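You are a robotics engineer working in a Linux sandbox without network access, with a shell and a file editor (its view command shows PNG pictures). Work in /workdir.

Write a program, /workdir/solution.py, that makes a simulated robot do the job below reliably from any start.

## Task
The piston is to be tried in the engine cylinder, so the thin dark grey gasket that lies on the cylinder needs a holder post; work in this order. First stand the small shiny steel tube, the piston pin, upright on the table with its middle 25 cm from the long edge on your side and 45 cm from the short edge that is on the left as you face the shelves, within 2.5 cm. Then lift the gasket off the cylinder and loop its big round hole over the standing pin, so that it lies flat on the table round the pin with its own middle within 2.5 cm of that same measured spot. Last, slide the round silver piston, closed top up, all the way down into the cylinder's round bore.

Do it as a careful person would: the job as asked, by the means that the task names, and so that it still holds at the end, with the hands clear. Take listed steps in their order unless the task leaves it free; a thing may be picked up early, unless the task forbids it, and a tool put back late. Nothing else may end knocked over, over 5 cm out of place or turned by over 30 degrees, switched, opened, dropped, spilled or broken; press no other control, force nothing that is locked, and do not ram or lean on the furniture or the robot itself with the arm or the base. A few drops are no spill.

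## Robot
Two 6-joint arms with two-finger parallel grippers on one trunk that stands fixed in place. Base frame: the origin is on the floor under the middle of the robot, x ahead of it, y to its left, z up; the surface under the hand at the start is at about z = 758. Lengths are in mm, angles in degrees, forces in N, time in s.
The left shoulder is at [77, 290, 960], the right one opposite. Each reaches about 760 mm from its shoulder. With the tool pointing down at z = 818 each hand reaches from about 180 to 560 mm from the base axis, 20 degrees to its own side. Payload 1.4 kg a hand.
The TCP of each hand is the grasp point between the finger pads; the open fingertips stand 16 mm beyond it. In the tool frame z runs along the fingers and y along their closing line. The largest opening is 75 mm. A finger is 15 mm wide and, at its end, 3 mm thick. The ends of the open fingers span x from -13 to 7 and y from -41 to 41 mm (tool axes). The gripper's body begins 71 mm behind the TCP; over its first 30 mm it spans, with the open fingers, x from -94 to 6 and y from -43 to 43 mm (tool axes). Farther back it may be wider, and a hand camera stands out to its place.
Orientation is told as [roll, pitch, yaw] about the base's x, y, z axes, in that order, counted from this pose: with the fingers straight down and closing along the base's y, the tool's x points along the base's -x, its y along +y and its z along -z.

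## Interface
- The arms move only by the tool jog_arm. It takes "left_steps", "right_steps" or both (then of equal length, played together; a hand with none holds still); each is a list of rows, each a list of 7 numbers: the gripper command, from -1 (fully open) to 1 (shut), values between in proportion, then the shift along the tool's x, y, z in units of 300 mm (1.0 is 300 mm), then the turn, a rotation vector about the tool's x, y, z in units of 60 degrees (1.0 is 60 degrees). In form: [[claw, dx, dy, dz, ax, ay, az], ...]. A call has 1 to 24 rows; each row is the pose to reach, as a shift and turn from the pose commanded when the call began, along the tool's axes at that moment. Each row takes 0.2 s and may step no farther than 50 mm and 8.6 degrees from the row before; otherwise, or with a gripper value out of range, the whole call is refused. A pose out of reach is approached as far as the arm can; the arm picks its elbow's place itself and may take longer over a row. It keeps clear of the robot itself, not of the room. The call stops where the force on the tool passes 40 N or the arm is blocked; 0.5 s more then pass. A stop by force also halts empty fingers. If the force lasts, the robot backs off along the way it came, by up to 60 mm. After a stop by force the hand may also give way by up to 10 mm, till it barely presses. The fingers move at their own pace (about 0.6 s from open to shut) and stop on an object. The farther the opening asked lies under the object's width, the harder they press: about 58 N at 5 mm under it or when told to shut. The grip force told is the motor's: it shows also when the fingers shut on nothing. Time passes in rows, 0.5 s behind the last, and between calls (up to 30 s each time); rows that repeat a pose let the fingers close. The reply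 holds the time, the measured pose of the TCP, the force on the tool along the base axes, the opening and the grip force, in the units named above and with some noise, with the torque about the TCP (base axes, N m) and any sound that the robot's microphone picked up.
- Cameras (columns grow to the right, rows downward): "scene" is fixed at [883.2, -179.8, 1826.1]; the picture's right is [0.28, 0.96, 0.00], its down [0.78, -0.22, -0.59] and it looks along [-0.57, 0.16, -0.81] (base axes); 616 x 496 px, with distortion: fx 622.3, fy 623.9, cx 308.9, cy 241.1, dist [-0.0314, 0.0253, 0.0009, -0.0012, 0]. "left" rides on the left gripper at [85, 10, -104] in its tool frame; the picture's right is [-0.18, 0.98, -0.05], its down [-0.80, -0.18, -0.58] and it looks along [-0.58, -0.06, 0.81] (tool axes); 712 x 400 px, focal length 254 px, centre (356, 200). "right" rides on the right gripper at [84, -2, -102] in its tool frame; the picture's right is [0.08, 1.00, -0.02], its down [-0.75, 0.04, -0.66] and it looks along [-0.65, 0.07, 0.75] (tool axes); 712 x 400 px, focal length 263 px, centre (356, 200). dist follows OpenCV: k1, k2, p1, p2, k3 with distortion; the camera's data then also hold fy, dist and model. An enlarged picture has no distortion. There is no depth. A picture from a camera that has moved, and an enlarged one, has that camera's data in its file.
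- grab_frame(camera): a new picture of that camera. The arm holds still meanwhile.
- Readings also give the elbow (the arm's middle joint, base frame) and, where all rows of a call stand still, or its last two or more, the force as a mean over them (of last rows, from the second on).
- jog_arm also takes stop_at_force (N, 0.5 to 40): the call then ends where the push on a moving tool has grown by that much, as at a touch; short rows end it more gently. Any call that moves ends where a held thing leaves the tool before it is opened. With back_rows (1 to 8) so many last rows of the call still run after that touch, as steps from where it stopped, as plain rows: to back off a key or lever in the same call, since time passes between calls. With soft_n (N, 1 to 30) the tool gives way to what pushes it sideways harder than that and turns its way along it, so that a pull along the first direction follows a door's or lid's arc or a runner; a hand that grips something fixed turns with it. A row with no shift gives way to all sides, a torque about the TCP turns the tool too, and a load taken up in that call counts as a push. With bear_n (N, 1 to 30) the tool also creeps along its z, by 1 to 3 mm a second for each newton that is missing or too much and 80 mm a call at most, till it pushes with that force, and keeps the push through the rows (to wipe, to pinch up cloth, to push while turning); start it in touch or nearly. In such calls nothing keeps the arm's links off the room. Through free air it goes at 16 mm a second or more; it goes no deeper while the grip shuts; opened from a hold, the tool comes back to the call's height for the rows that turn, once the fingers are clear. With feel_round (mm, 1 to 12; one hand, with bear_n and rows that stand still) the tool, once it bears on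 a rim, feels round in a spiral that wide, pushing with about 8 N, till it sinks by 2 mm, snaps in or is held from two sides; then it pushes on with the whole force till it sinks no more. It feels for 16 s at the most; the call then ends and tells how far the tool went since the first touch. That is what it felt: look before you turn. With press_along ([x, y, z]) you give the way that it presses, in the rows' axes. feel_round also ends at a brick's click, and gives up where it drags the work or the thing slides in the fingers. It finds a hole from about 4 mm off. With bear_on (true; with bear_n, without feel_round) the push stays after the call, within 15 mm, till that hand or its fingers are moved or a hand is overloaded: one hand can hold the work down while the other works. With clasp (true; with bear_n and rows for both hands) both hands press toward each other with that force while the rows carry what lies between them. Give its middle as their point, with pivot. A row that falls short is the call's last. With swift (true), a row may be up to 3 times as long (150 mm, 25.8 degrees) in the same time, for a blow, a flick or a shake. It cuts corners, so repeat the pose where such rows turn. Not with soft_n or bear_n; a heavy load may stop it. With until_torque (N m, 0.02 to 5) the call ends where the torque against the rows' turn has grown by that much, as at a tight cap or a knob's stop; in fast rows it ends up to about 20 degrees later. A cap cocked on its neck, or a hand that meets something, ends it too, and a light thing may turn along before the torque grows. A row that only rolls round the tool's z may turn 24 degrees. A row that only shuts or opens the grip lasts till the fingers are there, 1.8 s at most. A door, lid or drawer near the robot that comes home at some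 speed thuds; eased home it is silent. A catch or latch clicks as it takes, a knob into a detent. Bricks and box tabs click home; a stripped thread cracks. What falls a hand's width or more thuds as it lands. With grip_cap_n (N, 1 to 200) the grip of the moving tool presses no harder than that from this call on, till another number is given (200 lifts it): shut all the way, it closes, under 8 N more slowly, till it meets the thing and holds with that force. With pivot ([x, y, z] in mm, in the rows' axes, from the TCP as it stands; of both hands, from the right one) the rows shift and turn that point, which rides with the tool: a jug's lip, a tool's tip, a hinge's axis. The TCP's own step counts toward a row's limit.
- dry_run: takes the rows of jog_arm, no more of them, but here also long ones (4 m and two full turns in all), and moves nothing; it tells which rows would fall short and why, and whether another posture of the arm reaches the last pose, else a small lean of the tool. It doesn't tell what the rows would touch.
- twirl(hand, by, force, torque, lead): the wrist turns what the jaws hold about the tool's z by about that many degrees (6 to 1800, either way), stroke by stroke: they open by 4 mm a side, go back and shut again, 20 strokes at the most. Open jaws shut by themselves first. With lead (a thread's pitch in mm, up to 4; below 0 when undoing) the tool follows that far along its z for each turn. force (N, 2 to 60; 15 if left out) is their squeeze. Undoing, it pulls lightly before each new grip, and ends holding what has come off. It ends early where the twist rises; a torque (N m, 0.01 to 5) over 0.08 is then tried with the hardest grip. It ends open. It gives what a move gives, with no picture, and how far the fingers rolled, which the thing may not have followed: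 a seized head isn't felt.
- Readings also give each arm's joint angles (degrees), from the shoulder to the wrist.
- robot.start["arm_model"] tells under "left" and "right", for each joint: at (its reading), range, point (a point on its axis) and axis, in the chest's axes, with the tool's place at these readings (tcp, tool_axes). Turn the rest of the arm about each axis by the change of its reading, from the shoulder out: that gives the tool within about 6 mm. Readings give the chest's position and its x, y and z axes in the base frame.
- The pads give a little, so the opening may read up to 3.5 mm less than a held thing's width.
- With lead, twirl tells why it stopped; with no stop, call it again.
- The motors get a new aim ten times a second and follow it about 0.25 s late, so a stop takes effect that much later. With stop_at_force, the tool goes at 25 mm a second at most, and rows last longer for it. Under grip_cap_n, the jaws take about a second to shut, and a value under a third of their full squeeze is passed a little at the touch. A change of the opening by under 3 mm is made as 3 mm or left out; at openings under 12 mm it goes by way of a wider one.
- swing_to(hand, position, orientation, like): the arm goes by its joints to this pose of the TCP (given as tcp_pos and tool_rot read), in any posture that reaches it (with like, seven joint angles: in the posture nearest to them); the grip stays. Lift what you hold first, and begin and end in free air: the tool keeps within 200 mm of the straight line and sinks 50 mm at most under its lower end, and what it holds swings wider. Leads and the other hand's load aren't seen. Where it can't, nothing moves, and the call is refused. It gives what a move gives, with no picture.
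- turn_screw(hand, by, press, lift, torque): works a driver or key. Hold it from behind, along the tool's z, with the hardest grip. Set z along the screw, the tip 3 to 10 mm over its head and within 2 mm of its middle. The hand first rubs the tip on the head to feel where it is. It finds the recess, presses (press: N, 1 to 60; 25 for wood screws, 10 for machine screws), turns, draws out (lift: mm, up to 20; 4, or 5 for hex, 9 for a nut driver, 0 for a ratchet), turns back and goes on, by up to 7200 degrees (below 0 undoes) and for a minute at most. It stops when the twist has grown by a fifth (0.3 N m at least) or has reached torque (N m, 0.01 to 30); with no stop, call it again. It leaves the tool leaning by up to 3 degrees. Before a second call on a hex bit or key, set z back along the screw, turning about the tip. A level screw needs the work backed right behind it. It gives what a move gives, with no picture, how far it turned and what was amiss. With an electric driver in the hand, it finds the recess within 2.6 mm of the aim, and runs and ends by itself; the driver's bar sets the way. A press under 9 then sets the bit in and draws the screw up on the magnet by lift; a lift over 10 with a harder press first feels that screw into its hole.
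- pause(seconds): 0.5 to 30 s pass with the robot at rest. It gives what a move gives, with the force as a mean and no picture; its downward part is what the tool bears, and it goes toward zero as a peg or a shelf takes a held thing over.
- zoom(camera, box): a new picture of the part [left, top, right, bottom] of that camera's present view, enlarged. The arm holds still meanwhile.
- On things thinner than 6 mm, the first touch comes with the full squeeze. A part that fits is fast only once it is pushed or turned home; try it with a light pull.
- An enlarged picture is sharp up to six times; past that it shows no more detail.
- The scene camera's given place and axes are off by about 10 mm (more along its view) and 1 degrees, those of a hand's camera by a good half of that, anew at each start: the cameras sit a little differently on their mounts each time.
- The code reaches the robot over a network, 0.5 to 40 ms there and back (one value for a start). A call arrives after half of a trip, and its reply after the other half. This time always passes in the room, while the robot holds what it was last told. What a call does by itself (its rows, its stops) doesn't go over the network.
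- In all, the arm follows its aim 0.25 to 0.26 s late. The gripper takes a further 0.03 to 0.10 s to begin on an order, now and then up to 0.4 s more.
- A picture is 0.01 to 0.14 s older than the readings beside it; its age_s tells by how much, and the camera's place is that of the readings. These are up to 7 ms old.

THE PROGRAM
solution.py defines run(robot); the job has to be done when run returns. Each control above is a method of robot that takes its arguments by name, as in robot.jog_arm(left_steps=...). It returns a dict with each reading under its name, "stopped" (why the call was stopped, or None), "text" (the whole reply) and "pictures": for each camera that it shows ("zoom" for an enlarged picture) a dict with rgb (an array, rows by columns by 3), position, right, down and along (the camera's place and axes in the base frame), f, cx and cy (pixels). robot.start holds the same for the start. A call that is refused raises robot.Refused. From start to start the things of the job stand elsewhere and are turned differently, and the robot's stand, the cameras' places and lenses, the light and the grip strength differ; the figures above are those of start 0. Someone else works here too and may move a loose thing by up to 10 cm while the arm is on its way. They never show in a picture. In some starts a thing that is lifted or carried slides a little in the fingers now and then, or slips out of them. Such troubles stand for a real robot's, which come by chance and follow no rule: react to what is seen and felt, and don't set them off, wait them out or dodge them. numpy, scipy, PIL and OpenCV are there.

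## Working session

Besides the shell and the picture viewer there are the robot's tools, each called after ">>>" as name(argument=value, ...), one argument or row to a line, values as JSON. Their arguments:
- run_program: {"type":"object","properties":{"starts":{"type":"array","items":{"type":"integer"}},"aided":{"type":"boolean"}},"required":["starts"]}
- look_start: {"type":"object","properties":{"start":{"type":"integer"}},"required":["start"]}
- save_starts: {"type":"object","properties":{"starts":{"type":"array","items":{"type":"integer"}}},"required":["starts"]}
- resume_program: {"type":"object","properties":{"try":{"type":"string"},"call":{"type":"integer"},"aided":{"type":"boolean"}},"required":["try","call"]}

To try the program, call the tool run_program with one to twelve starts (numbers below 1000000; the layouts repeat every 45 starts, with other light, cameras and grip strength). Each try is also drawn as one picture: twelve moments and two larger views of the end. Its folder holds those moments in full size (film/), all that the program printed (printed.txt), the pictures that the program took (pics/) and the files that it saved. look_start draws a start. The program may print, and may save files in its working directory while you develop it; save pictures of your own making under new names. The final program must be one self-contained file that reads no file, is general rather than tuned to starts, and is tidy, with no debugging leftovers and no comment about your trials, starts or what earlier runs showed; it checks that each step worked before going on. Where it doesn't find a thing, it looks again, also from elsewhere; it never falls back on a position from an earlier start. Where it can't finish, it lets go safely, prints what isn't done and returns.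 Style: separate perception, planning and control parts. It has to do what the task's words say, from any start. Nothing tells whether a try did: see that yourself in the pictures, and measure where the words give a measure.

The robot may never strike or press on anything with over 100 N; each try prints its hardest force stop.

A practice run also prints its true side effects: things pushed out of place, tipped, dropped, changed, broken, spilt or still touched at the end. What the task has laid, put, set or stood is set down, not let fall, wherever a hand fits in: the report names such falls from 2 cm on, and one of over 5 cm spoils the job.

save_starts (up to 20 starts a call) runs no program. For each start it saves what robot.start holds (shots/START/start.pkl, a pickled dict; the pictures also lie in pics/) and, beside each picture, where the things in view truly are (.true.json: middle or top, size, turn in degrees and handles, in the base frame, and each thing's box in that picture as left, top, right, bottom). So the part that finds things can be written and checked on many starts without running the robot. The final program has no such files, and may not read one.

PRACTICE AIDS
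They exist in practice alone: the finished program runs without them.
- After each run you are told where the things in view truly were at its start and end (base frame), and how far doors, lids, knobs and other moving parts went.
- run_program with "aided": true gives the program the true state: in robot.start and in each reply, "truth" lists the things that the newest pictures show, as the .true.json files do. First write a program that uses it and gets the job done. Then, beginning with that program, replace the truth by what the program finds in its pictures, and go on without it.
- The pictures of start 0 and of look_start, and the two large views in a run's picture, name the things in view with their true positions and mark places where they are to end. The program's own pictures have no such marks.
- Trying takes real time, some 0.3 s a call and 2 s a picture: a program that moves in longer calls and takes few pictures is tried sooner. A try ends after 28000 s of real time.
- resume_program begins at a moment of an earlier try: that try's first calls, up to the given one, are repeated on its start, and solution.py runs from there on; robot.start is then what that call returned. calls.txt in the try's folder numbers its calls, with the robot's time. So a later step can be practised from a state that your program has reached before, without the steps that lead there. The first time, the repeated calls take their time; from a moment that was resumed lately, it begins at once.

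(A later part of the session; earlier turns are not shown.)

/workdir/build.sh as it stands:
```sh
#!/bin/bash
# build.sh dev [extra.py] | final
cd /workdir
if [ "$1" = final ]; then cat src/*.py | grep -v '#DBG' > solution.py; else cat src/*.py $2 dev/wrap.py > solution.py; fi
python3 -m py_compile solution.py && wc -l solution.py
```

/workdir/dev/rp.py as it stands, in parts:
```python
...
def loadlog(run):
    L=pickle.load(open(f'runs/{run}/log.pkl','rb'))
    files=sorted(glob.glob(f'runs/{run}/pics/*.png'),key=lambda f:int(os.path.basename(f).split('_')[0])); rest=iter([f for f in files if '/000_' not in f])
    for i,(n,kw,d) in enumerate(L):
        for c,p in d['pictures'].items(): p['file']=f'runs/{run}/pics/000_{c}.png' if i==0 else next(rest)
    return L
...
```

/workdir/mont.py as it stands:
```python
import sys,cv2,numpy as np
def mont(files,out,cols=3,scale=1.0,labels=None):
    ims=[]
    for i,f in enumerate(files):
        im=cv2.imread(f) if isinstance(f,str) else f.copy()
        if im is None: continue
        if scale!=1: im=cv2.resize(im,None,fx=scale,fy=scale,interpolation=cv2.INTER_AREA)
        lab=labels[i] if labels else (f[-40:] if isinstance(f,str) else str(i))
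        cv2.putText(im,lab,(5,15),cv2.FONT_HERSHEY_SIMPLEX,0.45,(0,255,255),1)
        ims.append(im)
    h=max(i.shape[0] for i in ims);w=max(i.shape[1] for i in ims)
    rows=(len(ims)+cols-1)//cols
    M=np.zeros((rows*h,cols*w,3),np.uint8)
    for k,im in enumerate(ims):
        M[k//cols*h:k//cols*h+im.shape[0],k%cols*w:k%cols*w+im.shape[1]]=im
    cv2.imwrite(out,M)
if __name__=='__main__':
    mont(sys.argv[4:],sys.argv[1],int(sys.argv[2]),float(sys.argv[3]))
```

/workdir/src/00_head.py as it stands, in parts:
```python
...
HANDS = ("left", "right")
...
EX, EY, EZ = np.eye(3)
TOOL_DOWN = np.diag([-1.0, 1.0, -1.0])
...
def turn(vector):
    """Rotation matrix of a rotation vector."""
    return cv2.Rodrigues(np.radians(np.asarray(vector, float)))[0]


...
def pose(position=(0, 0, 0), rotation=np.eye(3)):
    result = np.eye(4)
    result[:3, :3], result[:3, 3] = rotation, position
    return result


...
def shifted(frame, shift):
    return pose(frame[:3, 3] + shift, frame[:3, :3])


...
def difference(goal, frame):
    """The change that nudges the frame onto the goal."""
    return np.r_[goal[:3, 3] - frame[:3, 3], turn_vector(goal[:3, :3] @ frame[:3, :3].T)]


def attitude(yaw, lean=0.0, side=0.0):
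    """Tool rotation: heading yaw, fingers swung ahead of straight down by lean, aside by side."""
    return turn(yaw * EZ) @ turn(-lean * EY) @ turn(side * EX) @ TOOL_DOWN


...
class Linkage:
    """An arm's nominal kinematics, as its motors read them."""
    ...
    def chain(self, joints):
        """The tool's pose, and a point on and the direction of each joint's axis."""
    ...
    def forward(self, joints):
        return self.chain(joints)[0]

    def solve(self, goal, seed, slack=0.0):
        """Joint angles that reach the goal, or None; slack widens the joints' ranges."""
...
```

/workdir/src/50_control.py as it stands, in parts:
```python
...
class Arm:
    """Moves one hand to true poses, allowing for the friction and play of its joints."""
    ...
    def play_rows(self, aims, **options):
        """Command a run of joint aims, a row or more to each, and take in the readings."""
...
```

View /workdir/v/a.png

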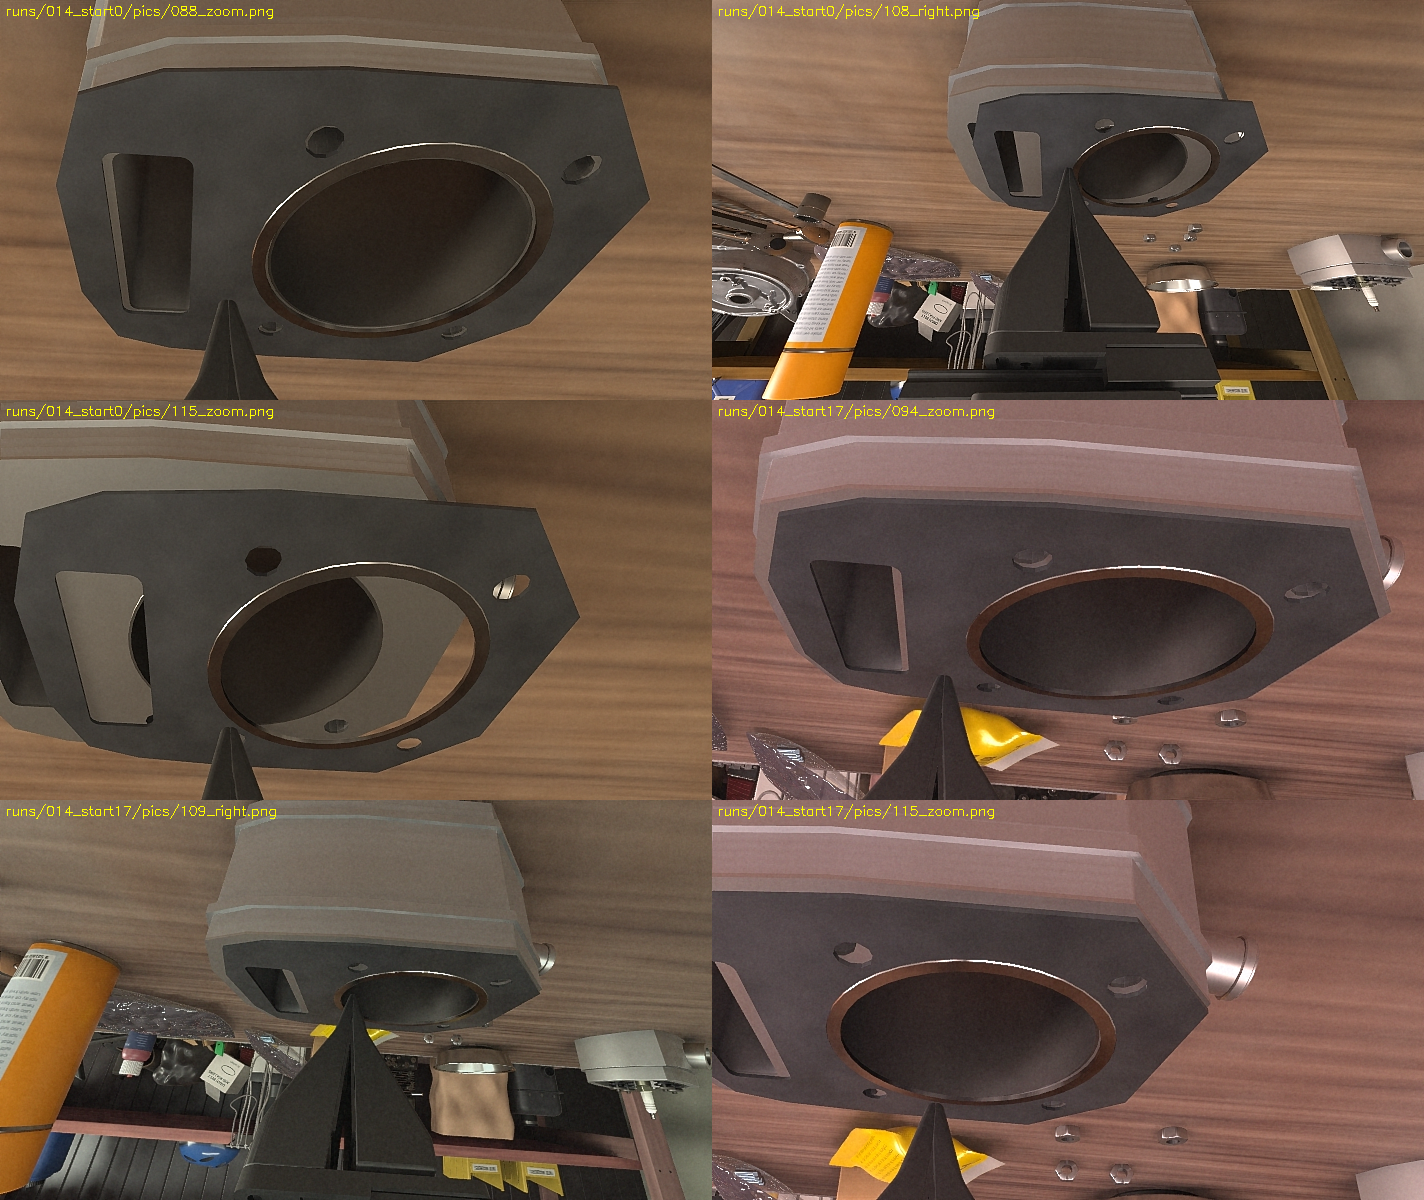

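```bash
cd /workdir && cat > dev/fr.py <<'E'
exec(open('/workdir/dev/rp.py').read())
def series(run):
    L=loadlog(run); st=L[0][2]; K={h:Linkage(st,h) for h in HANDS}; cmd={h:K[h].forward(K[h].home) for h in HANDS}; q={h:K[h].home for h in HANDS}; out=[]
    for i,(n,kw,d) in enumerate(L):
        if n!='jog_arm': continue
        h='left' if 'left_steps' in kw else 'right'; r=np.array(kw[h+'_steps'][-1])
        cmd[h]=cmd[h]@pose(r[1:4]*300,turn(r[4:]*60)); told=np.array(d[h+'_joint angles'])[Linkage.JOINTS]
        a=K[h].solve(cmd[h],told,20); rd=pose(d[h+'_tcp_pos'],Rotation.from_euler('xyz',d[h+'_tool_rot'],degrees=True).as_matrix()@TOOL_DOWN)
        j=K[h].solve(rd,told,20); out.append((i,h,a,j,j-q[h],told,np.r_[d[h+'_ft_force'],d[h+'_torque']],K[h])); q[h]=j
    return out
if __name__=='__main__':
    np.set_printoptions(formatter={'float':lambda x:'%5.2f'%x})
    for i,h,a,j,dj,told,F,K in series(sys.argv[1]):
        if int(sys.argv[2])<=i<=int(sys.argv[3]):
            t,p,ax=K.chain(j); J=np.vstack([np.cross(ax,t[:3,3]-p).T/1000,ax.T])
            print(i,h[0],'moved',np.clip(dj,-9,9),'lead',a-j,'tau',J.T@F)
E
python3 dev/fr.py 014_start0 70 94; python3 dev/fr.py 014_start17 44 64;  python3 dev/fr.py 014_start17 76 94
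```

```text
70 r moved [ 2.73 -9.00  9.00 -9.00  8.39 -6.33] lead [ 0.19 -0.53  0.46 -0.40  0.35 -0.11] tau [-0.46 -0.38 -1.29 -0.85  0.19  0.07]
72 r moved [ 0.08  1.66  2.39 -3.71  0.09  0.40] lead [ 0.31  0.40 -0.10 -0.04  0.41  0.17] tau [-0.05 -0.02  0.43  0.34 -0.03 -0.06]
73 r moved [ 0.12 -0.09 -0.80  0.48  0.07 -0.03] lead [ 0.25  0.32 -0.53  0.04  0.41  0.19] tau [-0.46  0.28  0.49  0.24  0.21 -0.06]
74 r moved [-0.01  0.04  0.28 -0.43  0.01 -0.12] lead [ 0.26  0.24  0.32 -0.27  0.43  0.29] tau [ 0.01 -0.31 -0.50 -0.24 -0.05  0.02]
75 r moved [ 0.08 -0.01  0.36  0.01  0.06  0.03] lead [ 0.19  0.21  0.02  0.12  0.39  0.33] tau [-0.13 -0.35 -0.49 -0.16  0.07 -0.03]
76 r moved [-0.01  0.08 -0.59  0.28  0.02  0.34] lead [ 0.19  0.09 -0.41 -0.02  0.34  0.05] tau [-0.23  0.49  0.95  0.48  0.09 -0.05]
77 r moved [ 0.14 -0.10  0.37 -0.48  0.25 -0.18] lead [ 0.05 -0.08  0.27 -0.11  0.06 -0.47] tau [ 0.25 -0.30 -0.95 -0.59 -0.19  0.11]
78 r moved [-0.12  0.03  0.13  0.27 -0.30 -0.24] lead [ 0.06 -0.17 -0.07  0.35 -0.19 -0.28] tau [ 0.05  0.04 -0.08 -0.08 -0.02  0.04]
79 r moved [-0.07  0.24 -0.06 -0.44 -0.07  0.09] lead [ 0.03  0.35  0.22 -0.25 -0.14  0.15] tau [-0.12  0.13  0.83  0.61  0.09 -0.06]
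80 r moved [-0.09  0.05  0.02 -0.20 -0.05 -0.01] lead [ 0.02  0.36  0.39 -0.33  0.02  0.28] tau [ 0.18 -0.64 -0.46  0.03 -0.05  0.02]
81 r moved [-0.01  0.19  0.13 -0.05  0.13  0.12] lead [-0.06  0.23  0.43 -0.38  0.14  0.25] tau [-0.18 -0.41 -0.52 -0.16  0.11 -0.04]
82 r moved [-0.06  0.05  0.02 -0.07  0.01  0.03] lead [-0.06  0.27  0.64 -0.75  0.26  0.22] tau [ 0.19 -0.21  0.37  0.44 -0.09 -0.04]
83 r moved [-0.04 -0.05  0.11 -0.20 -0.06 -0.06] lead [-0.03  0.38  0.76 -0.99  0.41  0.21] tau [ 0.42 -1.25 -1.36 -0.35 -0.17  0.06]
84 r moved [-0.00  0.01  0.01 -0.02 -0.00  0.00] lead [ 0.02  0.43  0.91 -1.30  0.43  0.16] tau [ 0.25 -1.43 -1.44 -0.34 -0.13  0.07]
85 r moved [ 0.22 -0.02  0.08 -0.11  0.17  0.10] lead [-0.16  0.51  0.99 -1.51  0.28 -0.00] tau [-0.29 -2.09 -2.28 -0.60  0.14  0.01]
86 r moved [ 1.69  0.48 -0.67  0.18  1.34  1.77] lead [ 0.14  0.85 -0.24 -0.81 -0.52  0.14] tau [-0.10 -0.02  1.12  0.97  0.12 -0.16]
88 r moved [ 1.69  0.91 -1.07 -0.07  0.55  1.65] lead [ 0.13  0.80 -0.30 -0.26 -0.63  0.11] tau [-0.26  0.21  1.57  1.19  0.17 -0.23]
90 r moved [ 1.69  0.94 -1.13  0.14  0.45  1.58] lead [ 0.07  0.78 -0.38  0.12 -0.64  0.10] tau [-0.61  0.25  1.34  0.96  0.36 -0.20]
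92 r moved [ 1.30  1.09 -1.39  0.62  0.24  1.08] lead [ 0.36  0.64 -0.28  0.05 -0.46  0.53] tau [-0.63  0.20  1.25  0.90  0.39 -0.18]
94 r moved [-0.05 -2.84 -2.81  5.71  0.10  0.05] lead [ 0.16 -0.44 -0.68  0.40  0.19  0.19] tau [-0.20  0.77  0.43 -0.13  0.09 -0.05]
44 l moved [ 4.69  9.00 -4.70 -5.99  9.00  9.00] lead [ 0.09  1.01 -0.49  0.08  0.10  0.23] tau [-0.62 -0.06  0.48  0.76  0.13 -0.08]
46 l moved [ 0.20  1.07  8.55 -9.00 -0.06  0.10] lead [ 0.14  0.35  1.44 -1.17 -0.02  0.21] tau [-0.54 -1.05 -1.72 -1.55  0.20 -0.10]
47 l moved [ 0.03  0.08  0.91 -0.99 -0.09  0.03] lead [ 0.15 -0.22  1.54 -1.11 -0.27  0.15] tau [-0.51  0.74  1.06  0.92  0.17 -0.11]
48 l moved [-0.03 -0.34  1.54 -1.30 -0.11 -0.03] lead [ 0.18 -0.35  0.09  0.23 -0.25  0.08] tau [-0.22 -0.71 -1.11 -0.99  0.07 -0.04]
49 l moved [-0.01  0.19 -1.70  1.71 -0.01 -0.01] lead [ 0.18 -0.22 -0.35  0.13 -0.23  0.01] tau [-0.34  1.20  1.35  1.00  0.14 -0.07]
50 l moved [ 0.13 -0.03  0.61 -0.77  0.07 -0.07] lead [ 0.06 -0.23  0.14  0.08 -0.27  0.00] tau [-0.48  0.38  0.22  0.04  0.12 -0.02]
51 l moved [-0.13  0.28 -1.90  1.61 -0.17  0.06] lead [ 0.06 -0.56  0.99 -0.72 -0.07 -0.07] tau [ 0.12  0.08  0.04 -0.01 -0.00  0.01]
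52 l moved [-0.09 -0.43  3.38 -2.34  0.05 -0.08] lead [ 0.05 -0.39 -0.01 -0.04  0.11 -0.01] tau [-0.06 -0.77 -1.35 -1.23  0.02  0.01]
53 l moved [ 0.00 -0.10  0.34  0.06 -0.00  0.01] lead [ 0.05 -0.30 -0.35 -0.10  0.12 -0.01] tau [-0.01 -0.22 -0.07  0.04 -0.01 -0.00]
54 l moved [-0.06 -0.07 -2.82  3.60  0.01  0.05] lead [ 0.04 -1.25 -0.50  0.38  0.03 -0.07] tau [ 0.36  1.27  0.70  0.09 -0.10  0.04]
56 l moved [ 3.60 -9.00  9.00 -9.00  0.05  0.09] lead [-0.06  0.34  0.38 -0.76  0.03  0.03] tau [-0.37  0.07  0.20  0.18  0.12 -0.08]
58 l moved [ 0.03  0.81  0.82 -2.44  0.03  0.02] lead [ 0.07  0.59  0.25 -0.59  0.10 -0.03] tau [ 0.06 -0.21  0.81  0.72 -0.07  0.04]
59 l moved [-0.05  0.15  0.01 -0.05 -0.02 -0.05] lead [ 0.22  0.59  0.22 -0.62  0.21 -0.07] tau [-0.22 -0.38 -0.19  0.04  0.12 -0.03]
60 l moved [ 0.01  0.05  0.14 -0.29  0.01  0.01] lead [ 0.26  0.67  0.12 -0.55  0.27 -0.15] tau [ 0.03 -0.62 -0.51 -0.14 -0.05  0.01]
61 l moved [ 0.07  0.33 -0.11  0.08  0.04 -0.12] lead [ 0.20  0.49  0.22 -0.77  0.28 -0.10] tau [ 0.18 -0.24  0.22  0.28 -0.10  0.06]
62 l moved [ 0.02 -0.03  0.07 -0.53  0.08 -0.08] lead [ 0.18  0.60  0.29 -0.77  0.24  0.05] tau [-0.38 -0.37 -0.12  0.07  0.10 -0.07]
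63 l moved [ 0.03  0.10  0.10 -0.41  0.01  0.02] lead [ 0.16  0.56  0.26 -0.30  0.14  0.29] tau [-0.20 -1.06 -0.89 -0.29  0.04 -0.02]
64 l moved [-0.03  0.14 -0.12  0.28  0.02  0.06] lead [ 0.19  0.42  0.38 -0.58  0.12  0.23] tau [-0.67 -0.12  0.61  0.52  0.26 -0.09]
77 r moved [-0.17 -0.09  2.24 -3.12 -0.12 -0.03] lead [-0.10  0.82  0.39 -0.24  0.09 -0.23] tau [ 0.06 -0.31  0.31  0.40 -0.00  0.03]
78 r moved [ 0.02  0.09  0.22 -0.21 -0.01  0.03] lead [-0.09  0.88  0.21 -0.08 -0.04 -0.26] tau [-0.09 -0.90 -0.39  0.04  0.05  0.00]
79 r moved [ 0.01  0.33 -0.10  0.07 -0.02 -0.03] lead [-0.07  0.68  0.00 -0.14 -0.12 -0.24] tau [ 0.22  0.19  0.96  0.80 -0.05 -0.02]
80 r moved [ 0.07  0.01  0.03 -0.23  0.08  0.03] lead [-0.11  0.72  0.45 -0.40 -0.25 -0.27] tau [ 0.39 -0.86 -0.42  0.01 -0.08  0.02]
81 r moved [ 0.05  0.05  0.26 -0.44 -0.10 -0.06] lead [-0.14  0.72  0.37 -0.20 -0.19 -0.22] tau [ 0.11 -0.75 -0.86 -0.47 -0.06  0.06]
82 r moved [ 0.01 -0.01  0.08 -0.14  0.08  0.08] lead [-0.13  0.79  0.37 -0.11 -0.29 -0.27] tau [ 0.07 -1.68 -1.37 -0.52  0.02  0.03]
83 r moved [-0.08 -0.01  0.05 -0.16 -0.06  0.00] lead [-0.02  0.86  0.36  0.18 -0.25 -0.27] tau [-0.20 -1.10 -1.10 -0.54  0.12  0.00]
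84 r moved [-0.02  0.09 -0.14  0.11 -0.09 -0.26] lead [ 0.02  0.83  0.49  0.47 -0.18 -0.01] tau [-0.29 -0.23  0.76  0.73  0.14 -0.04]
85 r moved [ 0.08  0.03 -0.07  0.11  0.15  0.42] lead [-0.04  0.85  0.65  0.42 -0.22  0.18] tau [-0.15 -0.51  0.29  0.42  0.03 -0.01]
86 r moved [ 1.02  0.63 -1.15  0.74  0.66  0.65] lead [ 0.22  0.85 -0.28  0.44  0.16  0.45] tau [-0.94  1.15  3.27  2.48  0.34 -0.24]
88 r moved [ 1.13  0.72 -1.15  1.17  0.13  0.90] lead [ 0.18  0.80 -0.47  0.04  0.59  0.46] tau [-0.79  1.18  2.24  1.57  0.23 -0.16]
90 r moved [ 1.04  1.44 -2.62  1.43  0.57  1.01] lead [ 0.22  0.09  0.72 -0.57  0.55  0.36] tau [-0.11  0.32  1.40  1.18  0.01 -0.16]
92 r moved [ 1.18  0.55 -0.78  0.19  0.94  1.09] lead [ 0.11  0.33 -0.07  0.14  0.14  0.17] tau [-0.76  0.64  1.71  1.34  0.25 -0.15]
94 r moved [ 0.02 -0.79 -3.62  4.95  0.01  0.03] lead [ 0.11 -1.26  0.17 -0.11  0.29  0.24] tau [-0.48  1.23  0.77  0.15  0.07 -0.02]
```

```bash
cd /workdir && cat > dev/t.py <<'E'
__name__='x'; exec(open('/workdir/dev/fr.py').read())
np.set_printoptions(formatter={'float':lambda x:'%6.2f'%x})
L=loadlog('014_start17')
for i,h,a,j,dj,told,F,K in series('014_start17'):
    if 43<=i<=58: print(i,L[i][2]['time'],len(L[i][1][h+'_steps']),'cmd',K.forward(a)[:3,3],'cmd-read',difference(K.forward(a),K.forward(j)),'told-j',told-j,F[:3])
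print({k:v for k,v in L[45][2].items() if k not in('pictures','truth')})
E
python3 dev/t.py; sed -n 44,50p runs/014_start17/calls.txt | cut -c1-250; awk '$1>=45 && $1<=53' runs/014_start17/dbg.txt | grep err
```

```text
43 95.9 3 cmd [590.78 157.13 900.66] cmd-read [ -0.62   0.93  -4.84  -0.20   0.36  -0.23] told-j [ -0.03  -0.06   0.13  -0.06   0.03   0.05] [  0.40  -0.60   1.00]
44 98.5 10 cmd [605.47 133.91 838.73] cmd-read [ -0.72  -0.59  -7.17   0.17   0.57   0.16] told-j [ -0.01  -0.14   0.33  -0.17  -0.10  -0.03] [ -2.90   2.10   0.80]
46 100.6 7 cmd [603.21 131.35 788.87] cmd-read [ -3.09  -0.75  -9.93   0.08   0.62   0.05] told-j [ -0.02  -0.01   0.08  -0.06  -0.04  -0.03] [  7.10  -1.10   0.10]
47 101.5 2 cmd [603.43 129.89 789.11] cmd-read [ -2.47  -1.71  -4.99  -0.23   0.29  -0.11] told-j [ -0.05  -0.09   0.17  -0.06  -0.05  -0.06] [ -3.40   2.10  -0.20]
48 102.4 2 cmd [604.13 129.46 793.11] cmd-read [ -1.07  -2.34   2.71  -0.26   0.04  -0.20] told-j [ -0.02  -0.05   0.13  -0.06  -0.04  -0.03] [  4.00  -0.80   0.00]
49 103.5 3 cmd [606.23 128.93 799.87] cmd-read [  0.83  -2.87   3.87  -0.33  -0.35  -0.26] told-j [ -0.01   0.06   0.03  -0.07  -0.03  -0.02] [ -3.70   1.80  -1.00]
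50 104.5 2 cmd [604.90 129.49 795.22] cmd-read [ -0.70  -1.21   1.42  -0.24   0.06  -0.16] told-j [ -0.04  -0.11   0.12  -0.10  -0.01  -0.05] [  0.20   0.80  -0.70]
51 105.4 2 cmd [606.76 130.38 800.46] cmd-read [ -0.14  -0.72   0.77  -0.11  -0.26  -0.15] told-j [ -0.01  -0.19   0.42  -0.31  -0.03  -0.02] [ -0.10  -0.20  -0.20]
52 106.5 3 cmd [604.16 132.94 791.94] cmd-read [  1.26  -0.56   3.84  -0.02  -0.45  -0.01] told-j [ -0.01  -0.05   0.24  -0.17   0.01   0.06] [  5.20  -1.50  -0.20]
53 109.0 3 cmd [604.16 132.94 791.94] cmd-read [  2.76  -0.96   4.74  -0.11  -0.74  -0.01] told-j [ -0.02   0.04   0.01  -0.03   0.02   0.06] [ -0.20   0.10   0.50]
54 110.6 5 cmd [603.61 133.50 813.78] cmd-read [  3.71  -1.40  14.18  -0.34  -1.32  -0.10] told-j [  0.04   0.02   0.03  -0.03  -0.09   0.01] [ -0.30  -0.60  -2.40]
56 114.4 16 cmd [450.85 152.71 805.88] cmd-read [ -0.05   0.51  -3.42  -0.00  -0.05   0.09] told-j [  0.04  -0.06   0.03  -0.05   0.06   0.03] [ -0.10   1.10   0.20]
58 115.6 3 cmd [452.30 151.32 797.38] cmd-read [ -0.90   0.12  -4.72   0.19   0.20  -0.06] told-j [  0.01   0.02   0.11  -0.11   0.04   0.01] [ -3.20   1.00   1.90]
{'stopped': None, '4.00 times; it has an f, cx and cy of its own': ''}
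44 98.5 s jog_arm
45 98.5 s zoom
46 100.6 s jog_arm
47 101.5 s jog_arm
48 102.4 s jog_arm
49 103.5 s jog_arm
50 104.5 s jog_arm
46      err [-0.68 -0.59 -3.8  -0.11  0.03 -0.12]
47      err [-0.36 -0.17  0.9  -0.06  0.02 -0.09]
48      err [ 0.54 -0.11  5.09  0.04  0.03 -0.04]
49      err [ 0.26  0.03 -0.98  0.01 -0.11 -0.04]
50      err [0.07 0.9  1.45 0.04 0.05 0.08]
51      err [-0.93  1.53 -4.69  0.13  0.06  0.12]
```

```bash
cd /workdir && cat > dev/e8.py <<'E'
def run(robot):
    a = Arm(robot, 'left'); K = a.linkage
    def show(tag, r):
        rd = pose(r['left_tcp_pos'], Rotation.from_euler('xyz', r['left_tool_rot'], degrees=True).as_matrix() @ TOOL_DOWN)
        with open('o.txt', 'a') as f: print(tag, r['time'], 'z', r['left_tcp_pos'][2], 'c-r', difference(K.forward(a.aim), rd).round(1), 'lead', (a.aim - np.array(r['left_joint angles'])[K.JOINTS]).round(1), r['left_ft_force'], file=f)
    for P in (pose((604, 131, 930), attitude(-17, 30)), pose((400, 200, 900), attitude(-17, 0))):
        q = K.solve(P, K.home); a.play_rows(list(np.linspace(a.aim, q, 12)))
        for dz, n in ((-40, 4), (10, 1), (-10, 1), (-3, 1), (-3, 1), (40, 4)):
            P = shifted(P, dz * EZ); q = K.solve(P, q)
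            a.play_rows(list(np.linspace(a.aim, q, n + 1)[1:])); show(f'move {dz}', robot.log[-1][2])
            for k in range(3): show('   pause', robot.pause(seconds=0.5))
            a.play_rows([a.aim]); show('   hold ', robot.log[-1][2])
E
./build.sh dev dev/e8.py
```

```text
1219 solution.py
```

>>> run_program(
  starts=[17],
  aided=true,
)

```text
start 17: the program ran to its end; ended at 63 s after 62 calls; force stops 0; side effects: none; picture: runs/015_start17/film.png
truly, at the start (base frame, mm): wrist pin middle [612.0, 130.0, 788.0], turned -179.0 degrees; folding table top top [666.0, -313.0, 766.0], turned -90.0 degrees; steel head gasket middle [583.0, -143.0, 839.0], turned -90.0 degrees; piston middle [371.0, -154.0, 787.0], turned 113.0 degrees; cylinder bore top [583.0, -127.0, 766.0], turned -102.0 degrees; engine cylinder middle [583.0, -131.0, 802.0], turned -90.0 degrees; cylinder stud middle [614.0, 479.0, 770.0], turned -87.0 degrees; cylinder stud middle [615.0, 519.0, 770.0], turned -91.0 degrees; cylinder stud middle [620.0, 498.0, 770.0], turned -89.0 degrees; cylinder stud middle [621.0, 538.0, 770.0], turned -93.0 degrees
truly, at the end (base frame, mm): wrist pin middle [612.0, 130.0, 788.0], turned -179.0 degrees; folding table top top [666.0, -313.0, 766.0], turned -90.0 degrees; steel head gasket middle [583.0, -143.0, 839.0], turned -90.0 degrees; piston middle [371.0, -154.0, 787.0], turned 113.0 degrees; cylinder bore top [583.0, -127.0, 766.0], turned -102.0 degrees; engine cylinder middle [583.0, -131.0, 802.0], turned -90.0 degrees; cylinder stud middle [614.0, 479.0, 770.0], turned -87.0 degrees; cylinder stud middle [620.0, 498.0, 770.0], turned -89.0 degrees; cylinder stud middle [615.0, 519.0, 770.0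], turned -91.0 degrees; cylinder stud middle [621.0, 538.0, 770.0], turned -93.0 degrees
```

```bash
cd /workdir && sed 's/  */ /g' runs/015_start17/o.txt
```

```text
move -40 5.6 z 886.5 c-r [-0.7 -0.8 3.5 -0.2 -0.6 0.2] lead [ 0.1 -1.1 1.3 -0.8 0.1 0.2] [13.2, -4.6, 0.8]
 pause 6.6 z 885.6 c-r [-0.5 -0.5 4.4 -0.2 -0.7 0.2] lead [ 0.1 -1.2 1.2 -0.9 0. 0.2] [6.8, -1.6, 1.5]
 pause 7.6 z 885.6 c-r [-0.5 -0.5 4.4 -0.2 -0.7 0.2] lead [ 0.1 -1.2 1.2 -0.9 0. 0.2] [5.4, -2.1, -0.1]
 pause 8.6 z 885.6 c-r [-0.5 -0.5 4.4 -0.2 -0.7 0.2] lead [ 0.1 -1.2 1.2 -0.9 0. 0.2] [6.4, -1.1, 0.0]
 hold 9.3 z 885.6 c-r [-0.5 -0.5 4.4 -0.2 -0.7 0.2] lead [ 0.1 -1.2 1.2 -0.9 0. 0.2] [6.3, -2.7, 1.0]
move 10 10.0 z 890.0 c-r [ 1. -0.9 10. -0.3 -1.1 0.2] lead [ 0.1 -1. -0.1 0. 0. 0.2] [-3.1, 0.6, -2.2]
 pause 11.1 z 890.1 c-r [ 1. -0.9 9.9 -0.3 -1.1 0.2] lead [ 0.1 -1. -0.1 0. 0. 0.2] [-1.3, 0.2, -2.8]
 pause 12.1 z 890.1 c-r [ 1. -0.9 9.9 -0.3 -1.1 0.2] lead [ 0.1 -1. -0.1 0. 0. 0.2] [-0.8, 0.6, -2.2]
 pause 13.1 z 890.1 c-r [ 1. -0.9 9.9 -0.3 -1.1 0.2] lead [ 0.1 -1. -0.1 0. 0. 0.2] [-1.5, -0.1, -2.2]
 hold 13.8 z 890.1 c-r [ 1. -0.9 9.9 -0.3 -1.1 0.2] lead [ 0.1 -1. -0.1 0. 0. 0.2] [-0.8, 0.3, -1.1]
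move -10 14.5 z 884.3 c-r [ 0.3 -0.9 5.7 -0.2 -0.7 0.1] lead [ 0.1 -0.9 0.4 -0.4 0. 0.2] [7.6, -2.8, 1.3]
 pause 15.5 z 884.3 c-r [ 0.3 -0.9 5.7 -0.2 -0.7 0.1] lead [ 0.1 -0.9 0.5 -0.4 0. 0.2] [6.8, -2.5, 1.0]
 pause 16.5 z 884.3 c-r [ 0.3 -0.9 5.7 -0.2 -0.7 0.1] lead [ 0.1 -0.9 0.5 -0.4 0. 0.2] [6.6, -2.4, 0.7]
 pause 17.5 z 884.3 c-r [ 0.3 -0.9 5.7 -0.2 -0.7 0.1] lead [ 0.1 -0.9 0.5 -0.4 0. 0.2] [6.3, -1.9, 0.9]
 hold 18.2 z 884.3 c-r [ 0.3 -0.9 5.7 -0.2 -0.7 0.1] lead [ 0.1 -0.9 0.5 -0.4 0. 0.2] [7.1, -2.4, 0.9]
move -3 19.0 z 879.2 c-r [ 2.2 -1.1 7.8 -0.4 -1. 0.2] lead [ 0.1 -0.7 -0.2 -0.2 0. 0.2] [8.1, -1.7, -0.3]
 pause 20.0 z 879.1 c-r [ 2.2 -1.1 7.9 -0.3 -1.1 0.2] lead [ 0.1 -0.7 -0.2 -0.2 0. 0.2] [7.3, -2.4, 0.0]
 pause 21.0 z 879.1 c-r [ 2.2 -1.1 7.9 -0.3 -1.1 0.2] lead [ 0.1 -0.7 -0.2 -0.2 0. 0.2] [7.0, -1.9, -0.4]
 pause 22.0 z 879.1 c-r [ 2.2 -1.1 7.9 -0.3 -1.1 0.2] lead [ 0.1 -0.7 -0.2 -0.2 0. 0.2] [6.4, -2.5, -0.4]
 hold 22.7 z 879.1 c-r [ 2.2 -1.1 7.9 -0.3 -1.1 0.2] lead [ 0.1 -0.7 -0.2 -0.2 0. 0.2] [7.3, -1.1, 0.0]
move -3 23.4 z 879.7 c-r [ 0.6 -0.1 4.3 -0.3 -0.5 0.2] lead [-0. -0.7 0.5 -0.4 0. 0.1] [12.9, -3.5, 1.8]
 pause 24.4 z 879.4 c-r [ 0.1 -0.6 4.6 -0.2 -0.6 0.2] lead [ 0.1 -0.7 0.5 -0.4 0. 0.2] [7.3, -1.7, 1.1]
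 pause 25.4 z 879.4 c-r [ 0.1 -0.6 4.6 -0.2 -0.6 0.2] lead [ 0.1 -0.7 0.5 -0.4 0. 0.2] [6.8, -2.0, 0.8]
 pause 26.4 z 879.4 c-r [ 0.1 -0.6 4.6 -0.2 -0.6 0.2] lead [ 0.1 -0.7 0.5 -0.4 0. 0.2] [7.2, -2.5, 1.2]
 hold 27.2 z 879.4 c-r [ 0.1 -0.6 4.6 -0.2 -0.6 0.2] lead [ 0.1 -0.7 0.5 -0.4 0. 0.2] [6.0, -2.2, 1.6]
move 40 28.5 z 924.6 c-r [-0.3 -0.2 -0.6 -0.1 0.1 0.1] lead [-0. 0.1 -0.3 0.3 0. 0.2] [4.0, -0.8, 0.3]
 pause 29.5 z 924.3 c-r [-0.5 -0.6 -0.3 0. 0.1 0.2] lead [ 0.1 0.1 -0.3 0.3 0. 0.2] [-2.7, 1.5, -1.0]
 pause 30.5 z 924.3 c-r [-0.5 -0.6 -0.3 0. 0.1 0.2] lead [ 0.1 0.1 -0.3 0.3 0. 0.2] [-2.8, 1.2, -1.6]
 pause 31.5 z 924.3 c-r [-0.5 -0.6 -0.3 0. 0.1 0.2] lead [ 0.1 0.1 -0.3 0.3 0. 0.2] [-3.1, 1.0, -0.5]
 hold 32.2 z 924.3 c-r [-0.5 -0.6 -0.3 0. 0.1 0.2] lead [ 0.1 0.1 -0.3 0.3 0. 0.2] [-3.1, 1.2, -0.2]
move -40 36.6 z 864.9 c-r [-0.8 0. -4.9 -0. 0.5 -0. ] lead [-0. 0.7 0.1 -0.3 -0.2 -0. ] [0.8, 0.7, 1.7]
 pause 37.6 z 865.0 c-r [-0.7 0. -5. -0. 0.5 -0. ] lead [-0. 0.7 0.1 -0.3 -0.2 -0. ] [0.0, -0.8, 0.8]
 pause 38.6 z 865.0 c-r [-0.7 0. -5. -0. 0.5 -0. ] lead [-0. 0.7 0.1 -0.3 -0.2 -0. ] [-0.2, -0.7, 1.6]
 pause 39.6 z 865.0 c-r [-0.7 0. -5. -0. 0.5 -0. ] lead [-0. 0.7 0.1 -0.3 -0.2 -0. ] [0.4, -0.7, 1.1]
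 hold 40.3 z 865.0 c-r [-0.7 0. -5. -0. 0.5 -0. ] lead [-0. 0.7 0.1 -0.3 -0.2 -0. ] [-0.5, -0.2, 1.5]
move 10 41.1 z 867.9 c-r [ 3.5 -1.2 2.1 -0.4 -0.5 0. ] lead [-0. 0.1 -0.8 0.1 -0.2 -0. ] [-1.5, -0.5, -1.7]
 pause 42.1 z 867.8 c-r [ 3.4 -1.2 2.2 -0.4 -0.5 0. ] lead [-0. 0.1 -0.8 0.1 -0.2 -0. ] [-3.0, 0.5, -1.0]
 pause 43.1 z 867.8 c-r [ 3.4 -1.2 2.2 -0.4 -0.5 0. ] lead [-0. 0.1 -0.8 0.1 -0.2 -0. ] [-2.0, -0.9, -0.8]
 pause 44.1 z 867.8 c-r [ 3.4 -1.2 2.2 -0.4 -0.5 0. ] lead [-0. 0.1 -0.8 0.1 -0.2 -0. ] [-1.9, 0.0, -1.3]
 hold 44.8 z 867.8 c-r [ 3.4 -1.2 2.2 -0.4 -0.5 0. ] lead [-0. 0.1 -0.8 0.1 -0.2 -0. ] [-2.3, 0.4, -1.5]
move -10 45.5 z 866.2 c-r [-2.2 0.5 -6.2 0. 0.7 -0. ] lead [-0. 0.6 0.5 -0.4 -0.2 -0. ] [-0.6, -0.5, 1.2]
 pause 46.5 z 866.3 c-r [-2.2 0.5 -6.3 0. 0.7 -0. ] lead [-0. 0.6 0.5 -0.5 -0.2 -0. ] [-1.4, 0.7, 1.7]
 pause 47.5 z 866.3 c-r [-2.2 0.5 -6.3 0. 0.7 -0. ] lead [-0. 0.6 0.5 -0.5 -0.2 -0. ] [-1.1, -1.1, 0.6]
 pause 48.5 z 866.3 c-r [-2.2 0.5 -6.3 0. 0.7 -0. ] lead [-0. 0.6 0.5 -0.5 -0.2 -0. ] [-0.8, 0.0, 1.4]
 hold 49.3 z 866.3 c-r [-2.2 0.5 -6.3 0. 0.7 -0. ] lead [-0. 0.6 0.5 -0.5 -0.2 -0. ] [-0.1, -0.2, 2.1]
move -3 50.0 z 862.3 c-r [-1.3 0.1 -5.3 -0. 0.6 -0. ] lead [-0. 0.6 0.4 -0.4 -0.2 -0. ] [0.1, -0.6, 1.4]
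 pause 51.0 z 862.3 c-r [-1.3 0.2 -5.3 -0. 0.6 -0. ] lead [-0. 0.6 0.4 -0.4 -0.2 -0. ] [0.4, -0.7, 1.8]
 pause 52.0 z 862.3 c-r [-1.3 0.2 -5.3 -0. 0.6 -0. ] lead [-0. 0.6 0.4 -0.4 -0.2 -0. ] [-0.4, -0.5, 2.5]
 pause 53.0 z 862.3 c-r [-1.3 0.2 -5.3 -0. 0.6 -0. ] lead [-0. 0.6 0.4 -0.4 -0.2 -0. ] [1.1, -0.1, 0.5]
 hold 53.7 z 862.3 c-r [-1.3 0.2 -5.3 -0. 0.6 -0. ] lead [-0. 0.6 0.4 -0.4 -0.2 -0. ] [-0.4, 0.0, 1.4]
move -3 54.4 z 858.4 c-r [-1.6 0.5 -4.4 -0. 0.5 -0. ] lead [-0. 0.5 0.3 -0.3 -0.2 -0. ] [-3.8, 1.0, 0.8]
 pause 55.5 z 858.2 c-r [-1.4 0.6 -4.2 -0.1 0.4 -0. ] lead [-0. 0.5 0.3 -0.4 -0.2 -0. ] [-0.7, 0.2, 0.9]
 pause 56.5 z 858.2 c-r [-1.4 0.6 -4.2 -0.1 0.4 -0. ] lead [-0. 0.5 0.3 -0.4 -0.2 -0. ] [-0.5, -0.1, 1.8]
 pause 57.5 z 858.2 c-r [-1.4 0.6 -4.2 -0.1 0.4 -0. ] lead [-0. 0.5 0.3 -0.4 -0.2 -0. ] [0.0, -0.2, 1.2]
 hold 58.2 z 858.2 c-r [-1.4 0.6 -4.2 -0.1 0.4 -0. ] lead [-0. 0.5 0.3 -0.4 -0.2 -0. ] [-1.2, 0.5, 2.3]
move 40 59.5 z 888.8 c-r [ 3.1 -1. 5.2 -0.4 -0.9 0. ] lead [-0. -0.6 -0.6 0.1 -0.2 -0. ] [0.2, -1.3, -2.3]
 pause 60.5 z 889.1 c-r [ 3. -0.9 4.9 -0.4 -0.9 0. ] lead [-0. -0.6 -0.5 -0. -0.2 -0. ] [0.1, 0.3, -2.0]
 pause 61.5 z 889.1 c-r [ 3. -0.9 4.9 -0.4 -0.9 0. ] lead [-0. -0.6 -0.5 -0. -0.2 -0. ] [-1.2, 0.8, -1.4]
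 pause 62.5 z 889.1 c-r [ 3. -0.9 4.9 -0.4 -0.9 0. ] lead [-0. -0.6 -0.5 -0. -0.2 -0. ] [0.7, -0.8, -1.5]
 hold 63.2 z 889.1 c-r [ 3. -0.9 4.9 -0.4 -0.9 0. ] lead [-0. -0.6 -0.5 -0. -0.2 -0. ] [-1.2, 0.5, -1.3]
```

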